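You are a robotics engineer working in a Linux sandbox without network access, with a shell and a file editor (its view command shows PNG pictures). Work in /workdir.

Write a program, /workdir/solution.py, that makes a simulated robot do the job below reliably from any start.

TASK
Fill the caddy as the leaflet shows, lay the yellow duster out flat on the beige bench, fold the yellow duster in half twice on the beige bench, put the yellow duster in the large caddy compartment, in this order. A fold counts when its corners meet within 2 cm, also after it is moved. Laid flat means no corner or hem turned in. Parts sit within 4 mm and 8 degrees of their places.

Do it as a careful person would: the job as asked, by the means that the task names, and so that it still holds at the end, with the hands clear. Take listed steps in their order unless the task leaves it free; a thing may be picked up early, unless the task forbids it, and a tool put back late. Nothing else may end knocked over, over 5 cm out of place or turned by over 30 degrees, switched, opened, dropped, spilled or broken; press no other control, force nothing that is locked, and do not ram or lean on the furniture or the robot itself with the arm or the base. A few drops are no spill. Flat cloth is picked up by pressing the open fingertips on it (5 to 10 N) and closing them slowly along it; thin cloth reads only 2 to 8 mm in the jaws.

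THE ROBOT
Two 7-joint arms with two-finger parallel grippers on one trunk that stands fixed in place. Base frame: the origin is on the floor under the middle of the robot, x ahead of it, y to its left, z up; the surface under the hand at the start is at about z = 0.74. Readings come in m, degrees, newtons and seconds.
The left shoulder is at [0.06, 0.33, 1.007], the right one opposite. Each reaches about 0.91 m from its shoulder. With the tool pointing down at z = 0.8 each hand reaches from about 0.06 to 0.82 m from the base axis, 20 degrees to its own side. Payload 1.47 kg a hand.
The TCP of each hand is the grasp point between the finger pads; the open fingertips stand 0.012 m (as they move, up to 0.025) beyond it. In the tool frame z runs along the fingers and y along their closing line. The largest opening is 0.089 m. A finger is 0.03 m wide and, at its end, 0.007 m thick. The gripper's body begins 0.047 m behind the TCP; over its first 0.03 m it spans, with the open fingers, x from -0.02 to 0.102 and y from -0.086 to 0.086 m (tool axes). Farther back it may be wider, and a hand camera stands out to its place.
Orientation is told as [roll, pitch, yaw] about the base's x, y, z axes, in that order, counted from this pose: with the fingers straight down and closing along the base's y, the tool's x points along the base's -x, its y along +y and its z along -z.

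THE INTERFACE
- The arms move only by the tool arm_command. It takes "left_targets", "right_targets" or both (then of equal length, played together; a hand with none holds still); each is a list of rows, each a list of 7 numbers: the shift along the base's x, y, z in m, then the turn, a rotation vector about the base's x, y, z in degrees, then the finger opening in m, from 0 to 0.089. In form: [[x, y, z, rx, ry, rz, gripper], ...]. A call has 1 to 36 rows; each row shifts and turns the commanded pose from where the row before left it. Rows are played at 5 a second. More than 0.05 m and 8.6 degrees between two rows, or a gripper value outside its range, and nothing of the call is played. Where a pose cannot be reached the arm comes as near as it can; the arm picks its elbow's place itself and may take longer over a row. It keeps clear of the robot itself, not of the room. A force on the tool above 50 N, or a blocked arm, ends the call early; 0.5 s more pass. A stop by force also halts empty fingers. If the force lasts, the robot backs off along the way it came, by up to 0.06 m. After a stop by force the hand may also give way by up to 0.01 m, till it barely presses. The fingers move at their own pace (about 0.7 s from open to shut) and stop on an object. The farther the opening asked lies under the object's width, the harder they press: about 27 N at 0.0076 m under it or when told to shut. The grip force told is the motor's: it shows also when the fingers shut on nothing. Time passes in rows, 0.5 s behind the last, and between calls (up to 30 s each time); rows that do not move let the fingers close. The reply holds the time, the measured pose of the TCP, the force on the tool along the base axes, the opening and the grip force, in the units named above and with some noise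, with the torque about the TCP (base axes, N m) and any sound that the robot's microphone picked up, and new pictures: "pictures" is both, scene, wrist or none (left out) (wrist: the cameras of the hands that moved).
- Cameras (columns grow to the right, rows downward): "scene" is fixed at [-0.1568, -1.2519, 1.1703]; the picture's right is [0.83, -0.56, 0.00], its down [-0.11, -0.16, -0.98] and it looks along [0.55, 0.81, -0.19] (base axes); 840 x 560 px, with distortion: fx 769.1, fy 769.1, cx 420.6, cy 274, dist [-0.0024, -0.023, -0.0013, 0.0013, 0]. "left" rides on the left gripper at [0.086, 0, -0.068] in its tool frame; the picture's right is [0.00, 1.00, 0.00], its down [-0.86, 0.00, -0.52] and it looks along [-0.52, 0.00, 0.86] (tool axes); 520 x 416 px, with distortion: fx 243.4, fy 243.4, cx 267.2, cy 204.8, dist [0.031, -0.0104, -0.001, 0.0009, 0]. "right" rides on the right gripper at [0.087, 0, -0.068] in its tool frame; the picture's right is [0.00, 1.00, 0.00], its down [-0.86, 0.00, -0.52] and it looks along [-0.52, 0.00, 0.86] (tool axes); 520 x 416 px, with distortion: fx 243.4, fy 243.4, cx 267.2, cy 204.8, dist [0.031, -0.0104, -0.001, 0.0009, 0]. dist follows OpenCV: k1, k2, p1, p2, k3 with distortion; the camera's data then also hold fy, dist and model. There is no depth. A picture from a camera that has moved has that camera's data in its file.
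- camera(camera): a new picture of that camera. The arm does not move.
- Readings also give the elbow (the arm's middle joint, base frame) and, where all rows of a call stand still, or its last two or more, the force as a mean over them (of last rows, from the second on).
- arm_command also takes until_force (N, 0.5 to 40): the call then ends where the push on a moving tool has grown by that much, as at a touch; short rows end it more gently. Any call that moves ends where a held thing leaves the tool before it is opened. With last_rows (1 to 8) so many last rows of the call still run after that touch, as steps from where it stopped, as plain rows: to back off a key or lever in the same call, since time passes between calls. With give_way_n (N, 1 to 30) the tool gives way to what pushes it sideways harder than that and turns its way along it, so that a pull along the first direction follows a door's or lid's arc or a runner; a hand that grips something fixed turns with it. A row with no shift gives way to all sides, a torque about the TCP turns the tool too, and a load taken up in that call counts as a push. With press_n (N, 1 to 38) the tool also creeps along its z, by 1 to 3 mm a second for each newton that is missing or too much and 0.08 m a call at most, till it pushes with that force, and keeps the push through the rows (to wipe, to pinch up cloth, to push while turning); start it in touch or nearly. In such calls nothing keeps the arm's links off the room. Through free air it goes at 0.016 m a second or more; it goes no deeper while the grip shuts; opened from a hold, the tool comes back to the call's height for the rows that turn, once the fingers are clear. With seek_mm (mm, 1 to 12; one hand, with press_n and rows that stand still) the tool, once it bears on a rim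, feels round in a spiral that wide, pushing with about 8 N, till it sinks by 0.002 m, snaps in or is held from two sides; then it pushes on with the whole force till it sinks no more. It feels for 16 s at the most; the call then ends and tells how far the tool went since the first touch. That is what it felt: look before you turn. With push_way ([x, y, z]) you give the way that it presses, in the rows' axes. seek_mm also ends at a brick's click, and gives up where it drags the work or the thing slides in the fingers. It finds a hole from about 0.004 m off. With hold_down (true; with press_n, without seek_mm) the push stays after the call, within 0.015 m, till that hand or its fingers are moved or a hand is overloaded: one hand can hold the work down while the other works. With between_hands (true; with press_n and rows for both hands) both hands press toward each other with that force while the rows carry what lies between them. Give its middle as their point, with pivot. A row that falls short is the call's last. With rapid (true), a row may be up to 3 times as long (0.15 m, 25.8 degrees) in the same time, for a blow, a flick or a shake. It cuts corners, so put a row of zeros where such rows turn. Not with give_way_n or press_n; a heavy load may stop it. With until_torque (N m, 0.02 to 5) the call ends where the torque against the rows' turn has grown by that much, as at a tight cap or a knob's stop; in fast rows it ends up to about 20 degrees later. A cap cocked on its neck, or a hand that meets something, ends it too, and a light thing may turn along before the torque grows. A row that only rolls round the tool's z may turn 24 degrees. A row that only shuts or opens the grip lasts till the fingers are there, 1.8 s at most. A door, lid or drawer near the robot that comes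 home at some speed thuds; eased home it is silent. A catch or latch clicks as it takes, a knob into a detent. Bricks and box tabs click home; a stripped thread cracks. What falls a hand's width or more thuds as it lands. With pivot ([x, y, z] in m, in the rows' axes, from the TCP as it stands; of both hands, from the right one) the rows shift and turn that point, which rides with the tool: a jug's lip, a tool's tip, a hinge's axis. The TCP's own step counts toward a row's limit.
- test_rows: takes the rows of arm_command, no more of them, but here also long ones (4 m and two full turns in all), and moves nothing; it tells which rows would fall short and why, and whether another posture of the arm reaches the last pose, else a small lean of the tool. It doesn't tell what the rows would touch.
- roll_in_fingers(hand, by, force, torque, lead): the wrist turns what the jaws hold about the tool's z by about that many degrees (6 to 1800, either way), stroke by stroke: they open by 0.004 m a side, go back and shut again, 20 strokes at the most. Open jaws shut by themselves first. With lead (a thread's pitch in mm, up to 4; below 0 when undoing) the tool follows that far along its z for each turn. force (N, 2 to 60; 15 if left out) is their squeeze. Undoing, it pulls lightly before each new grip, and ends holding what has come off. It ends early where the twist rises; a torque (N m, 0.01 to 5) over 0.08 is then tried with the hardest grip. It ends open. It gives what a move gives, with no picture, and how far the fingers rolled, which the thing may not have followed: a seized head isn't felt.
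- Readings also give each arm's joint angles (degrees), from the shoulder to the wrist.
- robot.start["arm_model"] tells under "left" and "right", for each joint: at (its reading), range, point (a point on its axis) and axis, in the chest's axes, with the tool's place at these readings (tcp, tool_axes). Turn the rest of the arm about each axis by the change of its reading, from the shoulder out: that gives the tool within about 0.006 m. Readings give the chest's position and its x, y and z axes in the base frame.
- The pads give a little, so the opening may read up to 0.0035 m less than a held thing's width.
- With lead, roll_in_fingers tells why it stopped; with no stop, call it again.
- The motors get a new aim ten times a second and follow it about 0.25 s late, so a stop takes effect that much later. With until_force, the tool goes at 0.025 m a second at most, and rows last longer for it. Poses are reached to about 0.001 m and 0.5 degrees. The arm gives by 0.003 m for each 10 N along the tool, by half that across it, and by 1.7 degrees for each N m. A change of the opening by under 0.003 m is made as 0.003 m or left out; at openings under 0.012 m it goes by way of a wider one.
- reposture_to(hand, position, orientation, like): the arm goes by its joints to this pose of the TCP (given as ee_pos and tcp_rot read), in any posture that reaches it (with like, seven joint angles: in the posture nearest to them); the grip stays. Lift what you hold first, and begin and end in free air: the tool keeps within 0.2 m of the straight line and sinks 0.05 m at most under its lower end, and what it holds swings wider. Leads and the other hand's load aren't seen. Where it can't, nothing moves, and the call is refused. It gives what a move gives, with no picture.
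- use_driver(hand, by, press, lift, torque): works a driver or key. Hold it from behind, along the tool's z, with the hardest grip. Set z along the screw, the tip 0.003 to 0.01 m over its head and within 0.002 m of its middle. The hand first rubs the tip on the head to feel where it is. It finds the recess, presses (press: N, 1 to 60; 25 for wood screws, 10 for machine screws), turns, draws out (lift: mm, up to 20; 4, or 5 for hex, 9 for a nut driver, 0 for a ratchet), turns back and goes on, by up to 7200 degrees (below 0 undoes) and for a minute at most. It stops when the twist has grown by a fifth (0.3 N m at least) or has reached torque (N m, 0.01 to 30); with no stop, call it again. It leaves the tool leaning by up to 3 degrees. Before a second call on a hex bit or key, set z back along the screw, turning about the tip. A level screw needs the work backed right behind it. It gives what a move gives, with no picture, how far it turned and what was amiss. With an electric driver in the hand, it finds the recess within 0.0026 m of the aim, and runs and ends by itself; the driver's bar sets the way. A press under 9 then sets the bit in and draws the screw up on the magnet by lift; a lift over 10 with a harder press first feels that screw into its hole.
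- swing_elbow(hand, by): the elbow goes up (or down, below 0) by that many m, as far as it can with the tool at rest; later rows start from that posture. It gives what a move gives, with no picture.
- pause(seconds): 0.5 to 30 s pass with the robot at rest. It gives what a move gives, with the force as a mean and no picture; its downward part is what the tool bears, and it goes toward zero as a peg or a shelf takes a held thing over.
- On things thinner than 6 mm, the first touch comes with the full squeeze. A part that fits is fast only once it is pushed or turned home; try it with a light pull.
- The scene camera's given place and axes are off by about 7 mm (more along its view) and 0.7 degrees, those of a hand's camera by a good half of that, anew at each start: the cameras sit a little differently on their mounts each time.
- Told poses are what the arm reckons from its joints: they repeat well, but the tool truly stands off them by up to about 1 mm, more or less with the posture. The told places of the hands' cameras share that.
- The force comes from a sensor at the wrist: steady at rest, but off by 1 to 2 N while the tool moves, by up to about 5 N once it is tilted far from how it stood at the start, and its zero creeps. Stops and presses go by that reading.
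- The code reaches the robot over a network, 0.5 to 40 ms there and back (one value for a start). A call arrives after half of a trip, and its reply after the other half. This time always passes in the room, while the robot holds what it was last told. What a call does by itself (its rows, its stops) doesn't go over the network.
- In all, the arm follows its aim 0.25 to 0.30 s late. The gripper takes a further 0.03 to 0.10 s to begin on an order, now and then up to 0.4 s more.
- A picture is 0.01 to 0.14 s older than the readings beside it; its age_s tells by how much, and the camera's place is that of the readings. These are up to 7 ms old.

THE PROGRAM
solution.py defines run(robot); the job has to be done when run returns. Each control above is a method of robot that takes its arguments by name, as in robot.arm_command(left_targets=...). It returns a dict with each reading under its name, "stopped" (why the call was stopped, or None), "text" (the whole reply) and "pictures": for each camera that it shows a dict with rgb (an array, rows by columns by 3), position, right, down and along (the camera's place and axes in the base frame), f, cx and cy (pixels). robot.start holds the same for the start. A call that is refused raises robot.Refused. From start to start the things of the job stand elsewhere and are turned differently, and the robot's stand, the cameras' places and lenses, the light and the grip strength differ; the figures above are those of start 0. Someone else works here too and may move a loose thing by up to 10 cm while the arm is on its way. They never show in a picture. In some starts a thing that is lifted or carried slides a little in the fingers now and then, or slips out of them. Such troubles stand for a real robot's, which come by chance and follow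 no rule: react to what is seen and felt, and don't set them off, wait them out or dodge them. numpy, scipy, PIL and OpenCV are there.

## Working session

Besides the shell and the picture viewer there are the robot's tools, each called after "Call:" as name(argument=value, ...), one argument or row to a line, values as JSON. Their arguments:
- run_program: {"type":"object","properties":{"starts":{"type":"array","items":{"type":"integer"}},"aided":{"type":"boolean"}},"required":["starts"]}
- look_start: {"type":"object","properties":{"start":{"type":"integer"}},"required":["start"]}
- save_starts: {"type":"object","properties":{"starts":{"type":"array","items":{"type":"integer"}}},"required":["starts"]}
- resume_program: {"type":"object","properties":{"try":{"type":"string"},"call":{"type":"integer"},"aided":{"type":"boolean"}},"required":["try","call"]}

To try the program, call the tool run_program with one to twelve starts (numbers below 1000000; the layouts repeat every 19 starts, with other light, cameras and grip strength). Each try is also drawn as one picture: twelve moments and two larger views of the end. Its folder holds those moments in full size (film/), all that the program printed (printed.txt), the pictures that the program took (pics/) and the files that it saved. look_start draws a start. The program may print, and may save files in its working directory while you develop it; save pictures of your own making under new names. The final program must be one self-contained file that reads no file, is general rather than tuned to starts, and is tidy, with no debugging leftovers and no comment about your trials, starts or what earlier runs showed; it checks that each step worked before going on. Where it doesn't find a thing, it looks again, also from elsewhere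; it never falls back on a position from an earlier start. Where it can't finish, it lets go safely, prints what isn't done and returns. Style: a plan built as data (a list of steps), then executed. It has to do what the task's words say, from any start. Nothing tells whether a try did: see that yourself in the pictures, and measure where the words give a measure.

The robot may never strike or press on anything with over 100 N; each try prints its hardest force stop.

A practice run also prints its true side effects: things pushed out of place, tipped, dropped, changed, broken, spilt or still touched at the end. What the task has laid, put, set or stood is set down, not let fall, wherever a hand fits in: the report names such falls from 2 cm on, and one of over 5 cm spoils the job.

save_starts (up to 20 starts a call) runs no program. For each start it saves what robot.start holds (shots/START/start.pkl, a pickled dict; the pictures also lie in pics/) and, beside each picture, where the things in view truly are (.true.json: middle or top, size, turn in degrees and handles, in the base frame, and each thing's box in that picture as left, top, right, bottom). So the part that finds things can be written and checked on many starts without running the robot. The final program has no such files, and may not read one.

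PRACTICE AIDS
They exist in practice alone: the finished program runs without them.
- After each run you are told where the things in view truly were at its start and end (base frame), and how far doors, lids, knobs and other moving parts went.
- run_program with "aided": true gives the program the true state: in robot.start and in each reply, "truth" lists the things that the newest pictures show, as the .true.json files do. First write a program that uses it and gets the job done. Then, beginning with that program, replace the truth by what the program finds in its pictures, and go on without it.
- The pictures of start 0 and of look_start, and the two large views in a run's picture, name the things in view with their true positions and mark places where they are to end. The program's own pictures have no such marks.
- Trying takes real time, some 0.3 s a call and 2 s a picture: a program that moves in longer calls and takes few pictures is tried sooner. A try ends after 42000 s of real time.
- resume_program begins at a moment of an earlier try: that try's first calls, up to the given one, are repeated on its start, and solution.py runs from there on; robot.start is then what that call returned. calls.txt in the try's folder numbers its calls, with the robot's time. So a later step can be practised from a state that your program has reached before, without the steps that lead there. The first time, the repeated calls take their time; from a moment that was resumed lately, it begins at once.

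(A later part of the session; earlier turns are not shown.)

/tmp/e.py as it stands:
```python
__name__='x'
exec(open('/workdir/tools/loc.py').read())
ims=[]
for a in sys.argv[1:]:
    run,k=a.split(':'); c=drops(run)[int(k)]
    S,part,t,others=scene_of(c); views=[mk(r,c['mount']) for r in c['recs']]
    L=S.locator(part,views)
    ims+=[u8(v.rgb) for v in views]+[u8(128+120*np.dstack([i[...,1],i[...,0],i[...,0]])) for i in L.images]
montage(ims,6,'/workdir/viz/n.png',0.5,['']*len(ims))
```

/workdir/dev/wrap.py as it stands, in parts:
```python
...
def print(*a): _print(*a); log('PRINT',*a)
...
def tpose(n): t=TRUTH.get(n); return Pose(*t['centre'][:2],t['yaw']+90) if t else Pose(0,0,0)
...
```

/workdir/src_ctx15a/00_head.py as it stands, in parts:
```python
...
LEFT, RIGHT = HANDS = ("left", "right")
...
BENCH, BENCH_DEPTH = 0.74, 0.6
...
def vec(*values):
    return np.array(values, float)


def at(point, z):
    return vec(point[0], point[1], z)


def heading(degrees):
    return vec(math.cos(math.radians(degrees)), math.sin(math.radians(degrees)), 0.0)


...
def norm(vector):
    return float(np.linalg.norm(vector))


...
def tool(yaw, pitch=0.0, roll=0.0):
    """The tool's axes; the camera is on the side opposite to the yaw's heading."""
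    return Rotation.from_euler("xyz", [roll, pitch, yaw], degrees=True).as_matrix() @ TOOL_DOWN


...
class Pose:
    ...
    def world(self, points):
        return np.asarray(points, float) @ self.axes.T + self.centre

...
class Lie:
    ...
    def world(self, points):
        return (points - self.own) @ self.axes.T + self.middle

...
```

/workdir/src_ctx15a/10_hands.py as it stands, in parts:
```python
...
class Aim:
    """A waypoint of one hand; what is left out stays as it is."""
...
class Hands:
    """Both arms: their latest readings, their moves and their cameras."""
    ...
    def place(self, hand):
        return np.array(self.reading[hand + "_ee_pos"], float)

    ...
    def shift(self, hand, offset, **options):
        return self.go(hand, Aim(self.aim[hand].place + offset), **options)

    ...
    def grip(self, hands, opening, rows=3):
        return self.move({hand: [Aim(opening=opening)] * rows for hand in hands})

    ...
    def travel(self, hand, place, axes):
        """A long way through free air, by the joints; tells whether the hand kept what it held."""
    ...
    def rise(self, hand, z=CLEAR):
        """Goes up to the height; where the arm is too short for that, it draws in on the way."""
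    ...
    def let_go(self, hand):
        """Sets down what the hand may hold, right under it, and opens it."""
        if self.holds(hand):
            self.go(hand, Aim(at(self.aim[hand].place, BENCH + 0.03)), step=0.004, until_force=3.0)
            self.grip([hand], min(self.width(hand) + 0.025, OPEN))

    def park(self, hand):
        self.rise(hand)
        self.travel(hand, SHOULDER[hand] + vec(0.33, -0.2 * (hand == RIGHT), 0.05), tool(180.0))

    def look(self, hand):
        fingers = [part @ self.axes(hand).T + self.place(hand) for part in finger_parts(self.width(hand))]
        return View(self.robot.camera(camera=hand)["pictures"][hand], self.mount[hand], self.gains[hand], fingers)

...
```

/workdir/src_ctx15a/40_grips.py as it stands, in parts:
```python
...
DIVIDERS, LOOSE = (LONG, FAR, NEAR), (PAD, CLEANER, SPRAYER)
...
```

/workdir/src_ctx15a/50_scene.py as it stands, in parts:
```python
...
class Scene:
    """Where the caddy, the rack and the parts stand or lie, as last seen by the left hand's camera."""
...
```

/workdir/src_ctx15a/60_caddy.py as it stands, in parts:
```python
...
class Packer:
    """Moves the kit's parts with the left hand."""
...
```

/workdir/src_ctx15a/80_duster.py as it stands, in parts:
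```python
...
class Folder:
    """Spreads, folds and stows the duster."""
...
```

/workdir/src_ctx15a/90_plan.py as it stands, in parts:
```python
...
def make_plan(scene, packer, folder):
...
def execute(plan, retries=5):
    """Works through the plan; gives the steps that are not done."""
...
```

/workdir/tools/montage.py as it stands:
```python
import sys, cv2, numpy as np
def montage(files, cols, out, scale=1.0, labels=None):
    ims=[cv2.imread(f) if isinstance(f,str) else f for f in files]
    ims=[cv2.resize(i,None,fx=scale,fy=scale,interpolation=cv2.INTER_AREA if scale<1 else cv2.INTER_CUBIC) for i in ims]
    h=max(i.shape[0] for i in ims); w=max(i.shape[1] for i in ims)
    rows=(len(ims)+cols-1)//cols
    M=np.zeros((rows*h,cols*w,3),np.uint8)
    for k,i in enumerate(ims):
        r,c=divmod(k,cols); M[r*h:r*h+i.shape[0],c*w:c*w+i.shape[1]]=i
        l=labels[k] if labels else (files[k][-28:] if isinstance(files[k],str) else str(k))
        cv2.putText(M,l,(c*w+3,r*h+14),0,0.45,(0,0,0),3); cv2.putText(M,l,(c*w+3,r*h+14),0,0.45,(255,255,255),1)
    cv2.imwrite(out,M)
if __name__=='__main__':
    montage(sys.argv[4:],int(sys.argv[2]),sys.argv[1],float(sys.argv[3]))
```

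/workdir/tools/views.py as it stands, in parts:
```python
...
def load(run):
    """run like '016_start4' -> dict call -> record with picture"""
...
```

```bash
cd /workdir; grep -nE -B8 'PEEK (quartered|stowed)' runs/089_start517/log.txt | grep -E "look|PEEK" | cut -c1-90 | head -24; cat tools/views.py | head -20; ls runs/089_start517/pics | tail -12
```

```text
793-  #593 camera left look_from<see<quarter
794-  #594 944s/1028 travel<look_from<see l:[0.4434 0.0107 1.0716] [-0.1 -0.2 -5.3] F[ 0.7
795-  #595 945s/1028 wait<look_from<see l:[0.4436 0.0108 1.0721] [-0.2 -0.2 -5.2] F[0.9 0.
796-  #596 camera left look_from<see<quarter
801:PEEK quartered open 0.27 top 0.759 gaps [11, 8, 8, 3, 9, 9] [[-2, -2, 0], [-1, 3, 10],
852-  #638 1015s/1184 travel<look_from<check_stowed l:[0.6152 0.4635 1.0443] [-0.1 23. 90.
853-  #639 1016s/1185 wait<look_from<check_stowed l:[0.615 0.4637 1.0436] [ 0. 23. 90.2] F
854-  #640 camera left look_from<check_stowed<stow
855-  #641 1021s/1188 travel<look_from<check_stowed l:[0.5957 0.3542 1.0437] [  0.  23.2 -
856-  #642 1022s/1188 wait<look_from<check_stowed l:[0.5958 0.3543 1.0436] [  0.  23.2 -11
857-  #643 camera left look_from<check_stowed<stow
860:PEEK stowed open 0.24 top 0.778 gaps [17, 4, 13, 6, 19, 11] [[-4, -8, 4], [2, 4, 14], 
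1111-  #851 camera left look_from<see<quarter
1112-  #852 1455s/1917 travel<look_from<see l:[0.4429 0.0083 1.0721] [-0.1 0. -5. ] F[ 0.9
1113-  #853 1456s/1917 wait<look_from<see l:[0.443 0.0083 1.0721] [-0.1 0. -4.9] F[ 0.8 -0
1114-  #854 camera left look_from<see<quarter
1119:PEEK quartered open 0.26 top 0.775 gaps [12, 12, 4, 7, 6, 9] [[5, 2, 2], [-6, 4, 5], 
1170-  #896 1527s/2060 travel<look_from<check_stowed l:[0.615 0.4641 1.0444] [ 0. 23.2 90.
1171-  #897 1528s/2061 wait<look_from<check_stowed l:[0.6149 0.4641 1.044 ] [ 0. 23.1 90.1
1172-  #898 camera left look_from<check_stowed<stow
1173-  #899 1532s/2064 travel<look_from<check_stowed l:[0.5958 0.3542 1.0434] [ -0.1  23. 
1174-  #900 1533s/2064 wait<look_from<check_stowed l:[0.5958 0.3543 1.0434] [ -0.1  23. -1
1175-  #901 camera left look_from<check_stowed<stow
1178:PEEK stowed open 0.26 top 0.772 gaps [11, 13, 11, 4, 14, 10] [[3, 5, 7], [2, -4, 14],
import sys,glob,pickle,cv2,os,numpy as np
sys.path.insert(0,'/workdir/tools')
from montage import montage
def load(run):
    """run like '016_start4' -> dict call -> record with picture"""
    d={}
    for f in sorted(glob.glob(f'/workdir/runs/{run}/v_*.pkl')):
        r=pickle.load(open(f,'rb')); n=int(f[-8:-4]); r['n']=n
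        g=sorted(glob.glob(f'/workdir/runs/{run}/pics/*.png'))[3+len(d):]
        if 'rgb' not in r['pic']: r['pic']['rgb']=cv2.imread(g[0])[:,:,::-1].copy()
        d[n]=r
    return d
if __name__=='__main__':
    cols=int(sys.argv[1]); sc=float(sys.argv[2]); ims=[];labs=[]
    for a in sys.argv[3:]:
        run,*idx=a.split(':'); d=load(run)
        for n in (eval('['+idx[0]+']') if idx else d):
            if n not in d: continue
            i=d[n]['pic']['rgb'][:,:,::-1].copy()
            if d[n]['cam']=='scene': i=cv2.resize(i,(624,416),interpolation=cv2.INTER_AREA)[:,52:572]
956_left.json
956_left.png
959_left.json
959_left.png
960_scene.json
960_scene.png
964_left.json
964_left.png
967_left.json
967_left.png
970_left.json
970_left.png
```

```bash
cd /workdir; grep -nE "camera" runs/089_start517/log.txt | awk '$2 ~ /#(5[3-9][0-9]|6[0-4][0-9]|79[0-9]|8[0-9][0-9]|90[0-9])/ {printf "%s:%s:%s ", $2,$4,substr($5,length($5)-8)}' | cut -c1-2500
```

```text
#530:left:nch<halve #541:left:see<halve #544:left:see<halve #547:left:see<halve #550:left:see<halve #551:scene:e<execute #554:left:ver<slide #564:left:g_to_edge #567:left:g_to_edge #570:left:g_to_edge #573:left:g_to_edge #574:scene:e<quarter #577:left:take_side #587:left:e<quarter #590:left:e<quarter #593:left:e<quarter #596:left:e<quarter #597:scene:r<execute #600:left:ver<slide #610:left:g_to_edge #613:left:g_to_edge #616:left:g_to_edge #619:left:g_to_edge #620:scene:side<stow #623:left:take_side #629:left:w<execute #637:left:owed<stow #640:left:owed<stow #643:left:owed<stow #644:scene:owed<stow #799:left:see<halve #802:left:see<halve #805:left:see<halve #808:left:see<halve #809:scene:e<execute #812:left:ver<slide #822:left:g_to_edge #825:left:g_to_edge #828:left:g_to_edge #831:left:g_to_edge #832:scene:e<quarter #835:left:take_side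 #845:left:e<quarter #848:left:e<quarter #851:left:e<quarter #854:left:e<quarter #855:scene:r<execute #858:left:ver<slide #868:left:g_to_edge #871:left:g_to_edge #874:left:g_to_edge #877:left:g_to_edge #878:scene:side<stow #881:left:take_side #887:left:w<execute #895:left:owed<stow #898:left:owed<stow #901:left:owed<stow #902:scene:owed<stow #906:left:close_ups #909:left:close_ups 
```

```bash
cd /workdir; python tools/views.py 4 0.75 089_start517:541,587,593,623,637,643,799,805,845,851,895,901
```

```text
(no output)
```

View /workdir/viz/m.png

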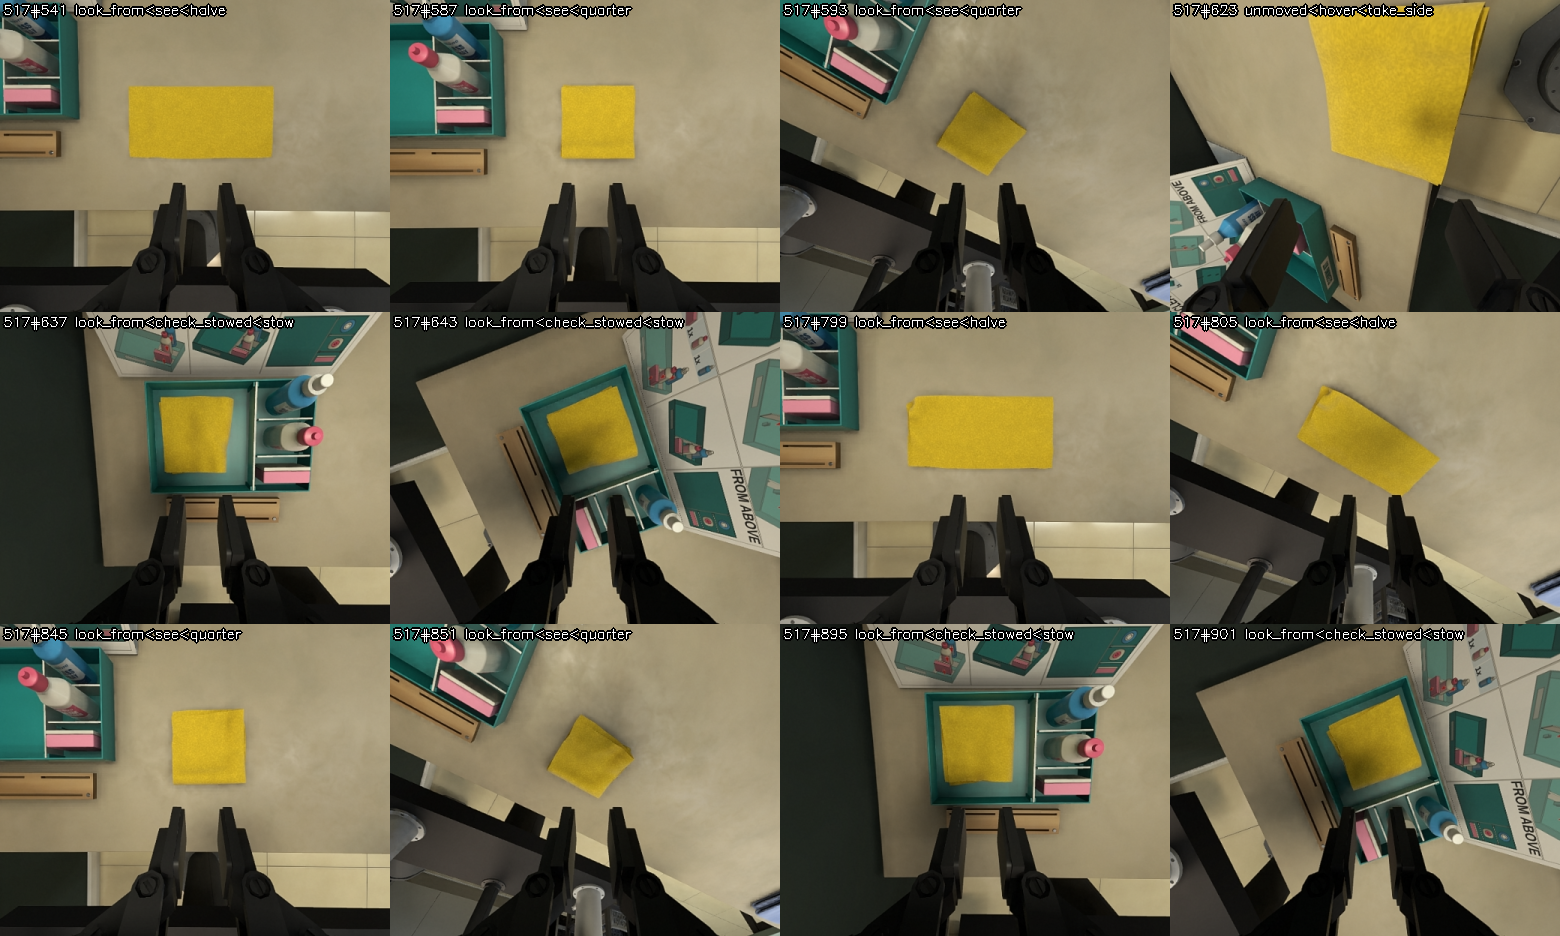

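```bash
cd /workdir; ls dev | head -40; head -3 dev/*.py | cut -c1-150 | head -90; cat tools/b.sh
```

```text
arm.py
c.py
d.py
e.py
explore_base.py
f.py
g.py
h.py
k.py
r.py
s.py
wrap.py
x0.py
==> dev/arm.py <==
ARM={'left': {'at': [-51.69, -17.98, 24.89, 131.12, 8.28, 65.56, 148.75], 'range': [[-175.0, 175.0], [-116.0, 118.0], [-175.0, 175.0], [-3.0, 181.0], 

==> dev/c.py <==
def run(robot):
    H=Hands(robot); S=Scene(H); F=Folder(H,S)
    H.park(RIGHT)

==> dev/d.py <==
def drop(H,S,P,part,f):
    views=S.read_label(part) if part.shape.round else []
    ch=P.choose(part)

==> dev/e.py <==
def run(robot):
    H=Hands(robot); S=Scene(H); F=Folder(H,S)
    H.park(RIGHT)

==> dev/explore_base.py <==
import math, time, pickle, os
import numpy as np, cv2
from scipy.spatial.transform import Rotation as Rot

==> dev/f.py <==
def tsheet():
    return np.array(TRUTH['yellow duster']['own_corners'])
def tscene(robot,caddy,rack):

==> dev/g.py <==

VARIANTS=[('crease',135,0.016),('left',45,0.016),('left',45,0.03),('far',-45,-0.016),('far',-45,-0.03)]
def tgaps():

==> dev/h.py <==

def run(robot):
    H=Hands(robot); S=Scene(H); F=Folder(H,S); H.park(RIGHT); S.survey()

==> dev/k.py <==
PARTS_TRIED=DIVIDERS; CHANCE=(0.6,0.7); F_MAX=0.9

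==> dev/r.py <==
def run(robot):
    H,S,F=tscene(robot,Pose(0.711,0.426,-3),Pose(0.5615,0.41,0)); H.aim[LEFT].opening=0.0
    def w(t): log('W',t,H.width(LEFT),H.squeeze(LEFT),H.force(LEFT))

==> dev/s.py <==

def run(robot):
    hands = Hands(robot)

==> dev/wrap.py <==

import pickle as _pk, time as _tm, sys as _sys, traceback as _tb
np.set_printoptions(precision=4,suppress=True,linewidth=200)

==> dev/x0.py <==
import math, time, pickle, os
import numpy as np, cv2
from scipy.spatial.transform import Rotation as Rot
#!/bin/bash
# b.sh [experiment file] : development build
cd /workdir; cat src/*.py $@ dev/arm.py dev/wrap.py > solution.py; python -m py_compile solution.py && rm -rf __pycache__
```

```bash
cd /workdir; cat src/50_scene.py
```

```text
# ---------------------------------------------------------------- keeping track of the kit

class Scene:
    """Where the caddy, the rack and the parts stand or lie, as last seen by the left hand's camera."""

    def __init__(self, hands):
        self.hands = hands
        self.caddy = self.rack = None
        self.where, self.fallen = {}, {}
        self.cloth = np.zeros((0, 3))

    @property
    def edge(self):
        """The x of the bench's near edge."""
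        return self.rack.x - RACK_FROM_EDGE

    def edge_gap(self, points):
        """How far the points lie within the bench's near edge and left end."""
        return np.minimum(points[:, 0] - self.edge, self.rack.y + RACK_FROM_END - points[:, 1])

    def bench(self, step):
        """Points on the bench between its near edge and the leaflet."""
        return self.rack.world(grid((0.065, RACK_FROM_END - 0.48), (0.195, 0.48), step, BENCH))

    def in_caddy(self, points):
        return np.all(abs(self.caddy.local(points)[..., :2]) < CADDY_HALF, -1)

    def ground(self, point):
        """The point on the bench or on the caddy's floor under the given one."""
        return at(point, CADDY_FLOOR if self.in_caddy(point) else BENCH)

    def home(self, part):
        return self.caddy.then(part.home)

    def forget(self, part):
        self.where.pop(part, None)
        self.fallen.pop(part, None)

    def bodies(self, skip):
        return [pose.world(part.shape.body) for part, pose in {**self.where, **self.fallen}.items() if part is not skip]

    def obstacles(self, skip=None):
        return np.concatenate([self.rack.world(LEAFLET), self.rack.world(RACK_BODY), self.caddy.world(CADDY.body),
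                               *self.bodies(skip)])

    def free_spots(self, obstacles):
        """The roomiest places on the bench and in the large compartment that are well within reach."""
        spots, chosen = self.bench(0.01).reshape(-1, 3), []
        room = np.minimum(cKDTree(obstacles[:, :2]).query(spots[:, :2])[0], self.edge_gap(spots) + 0.01)
        reach = np.linalg.norm((spots - SHOULDER[LEFT])[:, :2], axis=1)
        merit = np.minimum(room, 0.09) - 0.2 * np.maximum(abs(reach - 0.45) - 0.1, 0) - 0.02 * reach
        merit[(room < 0.04) | self.in_caddy(spots) & (self.caddy.local(spots)[:, 1] < 0)] = -1
        while len(chosen) < 6 and merit.max() > -1:
            chosen.append(self.ground(spots[merit.argmax()]))
            merit[np.linalg.norm(spots - chosen[-1], axis=1) < 0.07] = -1
        return chosen

    def note_cloth(self, views):
        """Notes where the duster may be: all of the bench beside the caddy that looks yellow or is not seen."""
        points = self.bench(0.012).reshape(-1, 3)
        yellow, count = level_map(views, lambda view: yellowness(view, points), points)
        points = points[((yellow > 0.45) | (count == 0)) & (self.rack.local(points)[:, 1] < -0.17)]
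        self.cloth = np.concatenate([points + UP * height for height in (0.005, 0.02, 0.035)])

    def uncovered(self, views, spot=None, skip=None):
        """The views without the loose parts that stand nearer to the camera than the spot."""
        return [view.without([pose.world(part.shape.body) for part, pose in {**self.where, **self.fallen}.items()
                              if part in LOOSE and part is not skip and
                              (spot is None or norm((pose.centre - view.eye)[:2]) < norm((spot - view.eye)[:2]))])
                for view in views]

    def find_caddy(self, views, slack=None):
        views = self.uncovered(views)
        pose, support = fit_outline(CADDY, views, self.caddy, 14 if slack else 5, slack) if self.caddy else (None, 0)
        if support < 0.6:
            pose = search(CADDY, views, (0.6, 0.35), (0.3, 0.45))
            pose, support = fit_outline(CADDY, views, pose, 14, slack) if pose else (None, 0)
        log('caddy',len(views),round(support,2))  #DEV
        if support < (0.6 if self.caddy else 0.2):
            return False
        self.where.update({part: pose.then(self.caddy.sees(its_pose))
                           for part, its_pose in self.where.items() if self.in_caddy(its_pose.centre)})
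        self.caddy = pose
        return True

    def find_rack(self, views):
        self.rack = search_rack(views, (self.caddy.x - 0.16, self.caddy.y), (0.2, 0.3))
        if self.rack:
            self.hands.walls = vec(self.edge + BENCH_DEPTH, self.rack.y + RACK_FROM_END + 0.015)
            self.where.update((part, self.rack.then(place)) for part, place in zip(DIVIDERS, RACK_PLACES))
        return self.rack is not None

    def confirm(self, part, views, guesses, reach):
        """Notes the part's refined pose if it is seen standing at about one of the guesses."""
        fits = [fit_outline(part.shape, self.uncovered(views, pose.centre, part), pose, reach) for pose in guesses]
        pose, support = max(fits, key=lambda fit: fit[1])
        log('follow',part.name,len(views),round(support,2),pose,terr(part,pose))  #DEV
        if support > part.shape.least_support:
            self.where[part] = pose
        return support > part.shape.least_support

    def follow(self, part, views, reach=5):
        """Refines the part's pose if it is seen standing at about its last known place."""
        return self.confirm(part, views, [self.where[part]], reach)

    def find(self, part, views):
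        """Searches the bench for a loose part that stands."""
        if part is not PAD and PAD in self.where:
            views = [view.without([self.where[PAD].world(SPONGE.body)]) for view in views]
        pose = search(part.shape, views, (self.rack.x + 0.03, self.rack.y - 0.12), (0.2, 0.42))
        if pose is None:
            return False
        pose.lift = self.ground(pose.centre)[2] - BENCH
        pose, support = fit_outline(part.shape, views, pose, 5)
        if support > 0.4:
            self.where[part] = white_side_back(views, pose) if part is PAD else pose
        return support > 0.4

    def locate(self, part, views, region):
        """How the part lies in the region, whichever way up; or None."""
        views = [view.without([self.rack.world(LEAFLET), *self.bodies(part)]) for view in views]
        return Locator(part.shape, views, self.caddy, self.bench(0.015).reshape(-1, 3)).find(region)

    def study(self, part, near, views=()):
        """Looks closely at a part near a point, and notes how it stands or lies; tells whether it is there."""
        self.forget(part)
        shape, views = part.shape, [*self.close_ups(near, (180, 100, 260, 30, 330)), *views]
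        self.find_caddy(views)
        lie = self.locate(part, views, grid(near, (0.08, 0.08), 0.004, BENCH))
        if lie is None:
            return False
        log('STUDY',part.name,tlie(part,lie))  #DEV
        heights = (self.ground(lie.middle)[2], RACK_TOP, *[CADDY_FLOOR] * (part in DIVIDERS))
        guesses = [replace(standing(shape, lie), lift=height - shape.foot) for height in heights]
        if stance_of(shape, lie, 7 if shape.round else 20)[0] == 0 and self.confirm(part, views, guesses, 8):
            return True
        stance, axes = stance_of(shape, lie, 7)
        rests = [resting(shape, axes, at(lie.middle, height)) for height in heights if stance is not None]
        self.fallen[part] = next((rest for rest in rests if abs(rest.middle[2] - lie.middle[2]) < 0.006), lie)
        return True

    def close_ups(self, target, wrists):
        """Pictures of the target from several sides, each given by its angle to the arm's outward direction."""
        out = self.hands.arm[LEFT].outward(target)
        views = [self.hands.look_at(LEFT, target, out + wrist, 35, 0.3) for wrist in wrists]
        return [view for view in views if view]

    def look_around(self):
        """Yields pictures of the caddy and the rack from all sides that the arm can get to."""
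        for x, y, z, wrist, pitch in ((-0.05, -0.22, 1.1, 80, 10), (-0.22, -0.15, 1.15, 60, 10),
                                      (0.03, 0, 1.05, 170, 10), (-0.18, 0, 1.2, 170, 31),
                                      (-0.05, 0.12, 1.08, 250, 10), (-0.22, 0.15, 1.15, 300, 10)):
            eye = at(self.caddy.centre + vec(x, y, 0), z)
            eye[1] = min(eye[1], self.hands.walls[1] - 0.05)
            axes = tool(self.hands.arm[LEFT].outward(eye) + wrist, pitch)
            if self.hands.posture(LEFT, eye - axes @ CAMERA_IN_TOOL, axes) is not None:
                yield self.hands.look_from(LEFT, eye - axes @ CAMERA_IN_TOOL, axes)

    def survey(self):
        """Finds the caddy, the rack and the parts, and learns from the caddy how the camera sits on the hand."""
        views = []
        for x, y in ((0.46, 0.33), (0.5, 0.1), (0.56, 0.3)):
            views.append(self.hands.look_from(LEFT, vec(x, y, 1.15), tool(180, CAMERA_TILT)))
            if self.find_caddy(views):
                break
        else:
            raise Trouble("the caddy was not found")
        self.hands.balance(LEFT, views[-1], self.caddy.world(grid((-0.02, -0.22), (0.12, 0.05), 0.005, BENCH)))
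        views = [self.hands.look(LEFT)]
        for view in self.look_around():
            views.append(view)
            if len(views) >= 3 and not self.rack:
                self.find_caddy(views, slack=(0.004, 0.4))
                self.find_rack(views)
        self.find_caddy(views, slack=(0.003, 0.3))
        views = [view.blank([]) for view in views]
        if not self.find_rack(views):
            raise Trouble("the rack with the dividers was not found")
        log('MOUNT',self.hands.mount[LEFT].tolist(),self.caddy,self.rack)  #DEV
        self.note_cloth(views)
        for part in [part for part in LOOSE if not self.find(part, views)]:
            self.hunt(part)

    def hunt(self, wanted):
        """Looks for a part from all sides, then farther off; other loose parts that have moved are found too."""
        self.hands.rise(LEFT)
        self.hands.grip([LEFT], OPEN)
        views = list(self.look_around())
        if not self.find_caddy(views):
            raise Trouble("the caddy does not stand where it can be seen")
        self.note_cloth(views)
        moved = [part for part in LOOSE if part in self.where and not self.follow(part, views)]
        for part in moved:
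            self.forget(part)
        for part in dict.fromkeys([wanted, *moved]):
            for x, y in ((0, 0), (0, -0.42), (-0.04, 0.15)):
                if y:
                    views += self.close_ups(self.rack.world((x, y, BENCH)), (180, 90, 300))
                lie = self.locate(part, views, self.bench(0.006))
                if lie and self.study(part, lie.middle, views):
                    break
            else:
                raise Trouble(f"the {part.name} was not found")

    def read_label(self, part):
        """Walks round a bottle until an edge of its label shows well; gives the pictures taken."""
        views, out = [], self.hands.arm[LEFT].outward(self.where[part].centre)
        for wrist in (180, 90, 270, 30, 330, 135, 225):
            view = self.hands.look_at(LEFT, at(self.where[part].centre, BENCH + 0.07), out + wrist, 40, 0.3)
            if view and self.follow(part, [view], 8):
                views.append(view)
                self.follow(part, views)
                pose = self.where[part]
                pose.yaw, strength = label_yaw(part.shape, self.uncovered(views, pose.centre, part), pose)
                if strength > 0.5 and len(views) > 1:
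                    break
        if len(views) < 2:
            raise Lost(f"the {part.name} is not where it was")
        return views
```

```bash
cd /workdir; cat dev/e.py dev/c.py dev/d.py; sed -n 1,200p dev/wrap.py | cut -c1-220
```

```text
def run(robot):
    H=Hands(robot); S=Scene(H); F=Folder(H,S)
    H.park(RIGHT)
    S.survey(); log('MOUNT',H.mount[LEFT].tolist())
    S.where={p:q for p,q in S.where.items() if q.y>S.caddy.y-0.2}
    log('SPOT',F.work_spot())
    print(execute(make_plan(S,Packer(H,S),F)[7:],1))
def run(robot):
    H=Hands(robot); S=Scene(H); F=Folder(H,S)
    H.park(RIGHT)
    execute(make_plan(S,Packer(H,S),F)[:-5],1)
def drop(H,S,P,part,f):
    views=S.read_label(part) if part.shape.round else []
    ch=P.choose(part)
    if ch is None: log('NOGRIP',part.name); return
    grip,goal,lift=ch; pose=S.where[part]
    P.take(part,grip,lift if f>0.25 else max(0.035,lift*f/0.25),views)
    v=UP*0.003
    if f>0.25:
        s=min((f-0.25)/0.4,1); mid=Pose(*(pose.centre+(goal.centre-pose.centre)*s)[:2],goal.yaw if s>0.5 else pose.yaw)
        H.travel(LEFT,*grip.on(mid,lift)); v=level(goal.centre-pose.centre)*0.012*(s<1)
    if f>0.65:
        H.go(LEFT,Aim(*grip.on(goal,lift+(0.035+0.03*(part in DIVIDERS)-lift)*(f-0.65)/0.35))); v=-UP*0.003
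    p=H.aim[LEFT].place
    H.go(LEFT,Aim(p+v),*[Aim(p+v*k,None,grip.jaws.width+0.008) for k in (2,3,4)])
    H.wait([LEFT],3); H.rise(LEFT); H.look(LEFT); S.forget(part)
    log('DROP',part.name,round(f,2),[(np.round(S.caddy.local(TRUTH[n]['centre'])*1000-(0,0,740)).astype(int).tolist(),TRUTH[n]['yaw'],TRUTH[n]['tilt']) for n in tnames(part) if n in TRUTH])
def run(robot):
    H=Hands(robot); S=Scene(H); P=Packer(H,S)
    rng=np.random.default_rng(int(abs(H.place(LEFT)).sum()*1e4)+int(robot.start['pictures']['left']['f']*100))
    H.park(RIGHT); S.survey()
    for part in PARTS_TRIED:
        try:
            if rng.random()<CHANCE[part in LOOSE] and part in S.where: drop(H,S,P,part,rng.uniform(0.05,F_MAX))
        except Lost: S.forget(part)
        try: P.fit(part); log('FITTED',part.name,round(robot.clock))
        except Exception as e:
            log('FAILED',part.name,repr(e),'' if isinstance(e,Trouble) else _tb.format_exc()); H.let_go(LEFT)
            if part in DIVIDERS: break
    H.park(LEFT)

import pickle as _pk, time as _tm, sys as _sys, traceback as _tb
np.set_printoptions(precision=4,suppress=True,linewidth=200)
_log=open('log.txt','w')
def log(*a): _log.write(' '.join(str(x) for x in a)+'\n'); _log.flush()
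_print=print
def print(*a): _print(*a); log('PRINT',*a)
TRUTH={}
Pose.__repr__=lambda p:f"({p.x*1000:.1f},{p.y*1000:.1f},{wrap(p.yaw):.2f}"+(f",z{p.lift*1000:.0f})" if abs(p.lift)>1e-4 else ")")
def tpose(n): t=TRUTH.get(n); return Pose(*t['centre'][:2],t['yaw']+90) if t else Pose(0,0,0)
def terr(part,pose):
    """true pose seen from the given one"""
    ns={'long divider':['long divider'],'sponge':['pink sponge'],'cream cleaner':['cream cleaner bottle'],'glass spray':['glass spray bottle']}.get(part.name,['short divider0','short divider1'])
    return min((replace(pose,lift=0).sees(tpose(n)) for n in ns),key=lambda p:norm(p.centre))
def tnames(part): return {'long divider':['long divider'],'sponge':['pink sponge'],'cream cleaner':['cream cleaner bottle'],'glass spray':['glass spray bottle']}.get(part.name,['short divider0','short divider1'])
def tslide(part,held):
    ts=[TRUTH[n] for n in tnames(part) if n in TRUTH]
    if not ts: return ''
    t=max(ts,key=lambda t:t['centre'][2]); d=held.sees(Pose(*t['centre'][:2],t['yaw']+90))
    return f"{replace(d,lift=0)} dz{(t['centre'][2]+t['size'][2]/2-held.lift-part.shape.top)*1000:.0f} tilt{t.get('tilt')}"
class _Rec:
    def __init__(s,r): s._r=r; s.start={"arm_model":ARM,**r.start}; s.Refused=r.Refused; s.n=0; s.last={}; s.t0=_tm.time(); s.clock=0; s.note(r.start)
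    def note(s,r):
        k=0
        for t in r.get('truth') or []:
            n=t['name']
            if n=='short divider': n+=str(k); k+=1
            TRUTH[n]=t
    def __getattr__(s,name):
        f=getattr(s._r,name)
        def call(**kw):
            r=f(**kw); s.n+=1; s.note(r); s.clock=r.get('clock',s.clock)
            fr=_sys._getframe(1); names=[]
            while fr and len(names)<3:
                n=fr.f_code.co_name
                if n not in ('play','move','go','look','shift','<module>','<lambda>','run','_run','<listcomp>','<genexpr>') and fr.f_code.co_filename==call.__code__.co_filename: names.append(n)
                fr=fr.f_back
            tag='<'.join(names)
            if name=='camera':
                p=r['pictures'][kw['camera']]
                _pk.dump({'tag':tag,'cam':kw['camera'],'truth':r.get('truth'),'reading':{k:v for k,v in getattr(s,'last',{}).items() if k not in('pictures','text')},'pic':dict(p)},open(f'v_{s.n:04d}.pkl','wb'))
                log(f'  #{s.n} camera {kw["camera"]} {tag}')
            elif name=='test_rows': log(f'  #{s.n} test {tag}',[str(v)[:110] for k,v in r.items() if 'short' in k])
            else:
                s.last=r
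                hs=[h for h in HANDS if h+'_targets' in kw or kw.get('hand')==h] or HANDS
                ex=[l[:150] for l in r['text'].split('\n') if not l.startswith(('clock','left_','right_','chest')) and 'joints allow' not in l]
                log(f'  #{s.n} {s.clock:.0f}s/{_tm.time()-s.t0:.0f} {tag}',*[f"{h[0]}:{np.array(r[h+'_ee_pos'])} {np.array(r[h+'_tcp_rot'])} F{np.array(r[h+'_wrist_force'])} T{np.array(r[h+'_torque'])} w{r[h+'_grip_width
            return r
        return call
_run=run
def run(robot):
    try: _run(_Rec(robot))
    except Exception as e: log(_tb.format_exc()); print("CRASH",repr(e))
def tcloth():
    t=TRUTH.get('yellow duster')
    if not t: return ''
    C=np.array(t['own_corners']); g=[round(norm(C[i]-C[j])*1000) for i,j in ((0,1),(1,2),(2,3),(3,0),(0,2),(1,3))]
    return f"open {t['lies_open']} top {t['top_z']} gaps {g} at {np.round(C.mean(0)[:2],3)} z {[int(z*1000-741) for z in C[:,2]]}"
def tnear(p):
    t=TRUTH.get('yellow duster')
    if not t: return ''
    d=np.linalg.norm((np.array(t['own_corners'])-p)[:,:2],axis=1); return f"c{d.argmin()}:{d.min()*1000:.0f}"
Pinch.__repr__=lambda p:f"({p.point[0]:.3f},{p.point[1]:.3f},{wrap(p.yaw):.0f})"
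def peek(H,tag,cam='scene'):
    H.robot.camera(camera=cam); t=TRUTH.get('yellow duster')
    if t: C=np.array(t['own_corners']); log('PEEK',tag,tcloth().split(' at ')[0],np.round((C-vec(*C.mean(0)[:2],0.741))*1000).astype(int).tolist())
def tin(H,part,grip,tag):
    H.look(LEFT); ts=[TRUTH[n] for n in tnames(part) if n in TRUTH]
    if not ts: return
    mid=part.shape.middle; c=grip.holding(mid,H.place(LEFT),H.axes(LEFT))
    t=min(ts,key=lambda t:norm(c-t['centre'])); d=(np.array(t['centre'])-c)@H.axes(LEFT)*1000
    yaw=wrap(t['yaw']+90-bearing((H.axes(LEFT)@grip.axes.T)[:,0]))
    log('INHAND',part.name,tag,np.round(d,1),'yaw',round(yaw),'tilt',t.get('tilt'),'w',H.width(LEFT),H.squeeze(LEFT),'BIG' if norm(d)>3.5 or t.get('tilt',0)>2 else '')
def tlie(part,lie):
    ts=[TRUTH[n] for n in tnames(part) if n in TRUTH]
    if not ts: return ''
    t=min(ts,key=lambda t:norm(lie.middle-t['centre']))
    return f"at {np.round(lie.middle,3)} err {np.round((lie.middle-t['centre'])*1000,1)} tilt {math.degrees(math.acos(np.clip(lie.axes[2,2],-1,1))):.0f}/{t['tilt']}"
def tcurl():
    t=TRUTH.get('yellow duster')
    if not t: return ''
    C=np.array(t['own_corners']); return [int(C[np.argmax(C@d),2]*1000-741) for d in DIAGONALS],t['lies_open']
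```

```bash
cd /workdir; grep -l "not where it was" runs/*/printed.txt | head -20; cat > tools/a.py <<'E'
import glob,pickle,numpy as np
for d in sorted(glob.glob('/workdir/runs/08[479]_*')):
    first={}; out=[]
    for f in sorted(glob.glob(d+'/v_*.pkl')):
        r=pickle.load(open(f,'rb'))
        if 'pinch' in r['tag'] or 'see' in r['tag'] or not first:
            for t in r['truth'] or []:
                if t['name'] in('yellow duster','caddy'):
                    c=np.array(t['centre']); first.setdefault(t['name'],c)
                    if 'pinch' in r['tag']: out.append((t['name'][:5],round(np.linalg.norm(c-first[t['name']])*1000)))
        if 'pinch' in r['tag']: break
    print(d[-3:],out,end='; ')
E
cd tools; python a.py
```

```text
runs/066_start153/printed.txt
runs/072_start153/printed.txt
runs/072_start156/printed.txt
runs/074_start160/printed.txt
400 [('caddy', 1), ('yello', 0)]; 401 [('caddy', 1), ('yello', 0)]; 402 [('caddy', 1), ('yello', 0)]; 403 [('caddy', 1), ('yello', 0)]; 404 [('caddy', 1), ('yello', 0)]; 405 [('caddy', 1), ('yello', 0)]; 406 [('caddy', 8), ('yello', 0)]; 407 [('caddy', 1), ('yello', 0)]; 408 [('caddy', 1), ('yello', 0)]; 409 [('caddy', 1), ('yello', 0)]; 342 [('caddy', 0), ('yello', 0)]; 418 [('caddy', 0), ('yello', 0)]; 429 [('caddy', 3), ('yello', 0)]; 430 [('caddy', 1), ('yello', 0)]; 431 [('caddy', 1), ('yello', 0)]; 432 [('caddy', 1), ('yello', 0)]; 433 [('caddy', 1), ('yello', 1)]; 434 [('caddy', 1), ('yello', 0)]; 435 [('caddy', 0), ('yello', 0)]; 436 [('caddy', 2), ('yello', 0)]; 508 [('caddy', 1), ('yello', 0)]; 510 [('caddy', 3), ('yello', 0)]; 511 [('caddy', 3), ('yello', 0)]; 512 [('caddy', 1), ('yello', 0)]; 513 [('caddy', 3), ('yello', 0)]; 514 [('caddy', 1), ('yello', 0)]; 515 [('caddy', 1), ('yello', 0)]; 516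 [('caddy', 0), ('yello', 0)]; 517 [('caddy', 1), ('yello', 0)]; 518 [('caddy', 0), ('yello', 0)]; 519 [('caddy', 1), ('yello', 0)]; 520 [('caddy', 6), ('yello', 0)]; 
```

```bash
cd /workdir; cat > dev/m.py <<'E'

def shove(H,S,dy,dx):
    c=S.caddy; y0=0.153+(-0.025 if dy>0 else 0.025); o=H.aim[LEFT].opening
    H.rise(LEFT,1.0); H.grip([LEFT],0.0)
    p=c.world((dx,y0,BENCH+0.055))
    dy=min(dy,S.rack.y+0.262-c.y-0.153-0.03)
    H.travel(LEFT,at(p,1.0),tool(180)); H.go(LEFT,Aim(p))
    H.shift(LEFT,vec(0,dy+np.sign(dy)*0.018,0),step=0.008); H.shift(LEFT,vec(0,-np.sign(dy)*0.01,0)); H.rise(LEFT,1.0); H.grip([LEFT],o)
    H.look(LEFT); print('SHOVED',c,tpose('caddy'))
def run(robot):
    H=Hands(robot); S=Scene(H); P=Packer(H,S); F=Folder(H,S)
    rng=np.random.default_rng(int(abs(H.place(LEFT)).sum()*1e4)+int(robot.start['pictures']['left']['f']*100))
    when=int(rng.integers(0,10)); part_k=int(rng.integers(3,6)); cloth_k=int(rng.integers(0,7)); n={'take':0,'cloth':0,'see':0}
    def go(): shove(H,S,rng.choice([-1,-1,1])*rng.uniform(0.05,0.1),rng.uniform(-0.02,0.02))
    move,see=P.move,F.see
    choose=P.choose
    def choose2(part):
        k=n['take']; n['take']+=1
        if k==when: go()
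        if k==part_k and part in LOOSE:
            d=heading(rng.uniform(0,360))*rng.uniform(0.01,0.1); S.where[part].x+=d[0]*0.4; S.where[part].y+=d[1]; print('FOOLED',part.name,np.round(d*1000))
        return choose(part)
    def see2():
        sheet=see(); k=n['see']; n['see']+=1
        if when>=6 and k==2*(when-6): go()
        if k==cloth_k:
            d=heading(rng.uniform(0,360))*rng.uniform(0.02,0.1); print('FOOLED cloth',k,np.round(d*1000))
            for a in ('points','outline','corners','centre'): setattr(sheet,a,getattr(sheet,a)+d)
            for v in sheet.views: v.picture={**v.picture,'position':v.picture['position']+d}
            F.centre=F.centre+d
        return sheet
    P.choose,F.see=choose2,see2
    H.park(RIGHT)
    undone=execute(make_plan(S,P,F))
    for hand in HANDS: H.let_go(hand); H.park(hand)
    print('UNDONE',undone)
E
tools/b.sh dev/m.py
```

```text
(no output)
```

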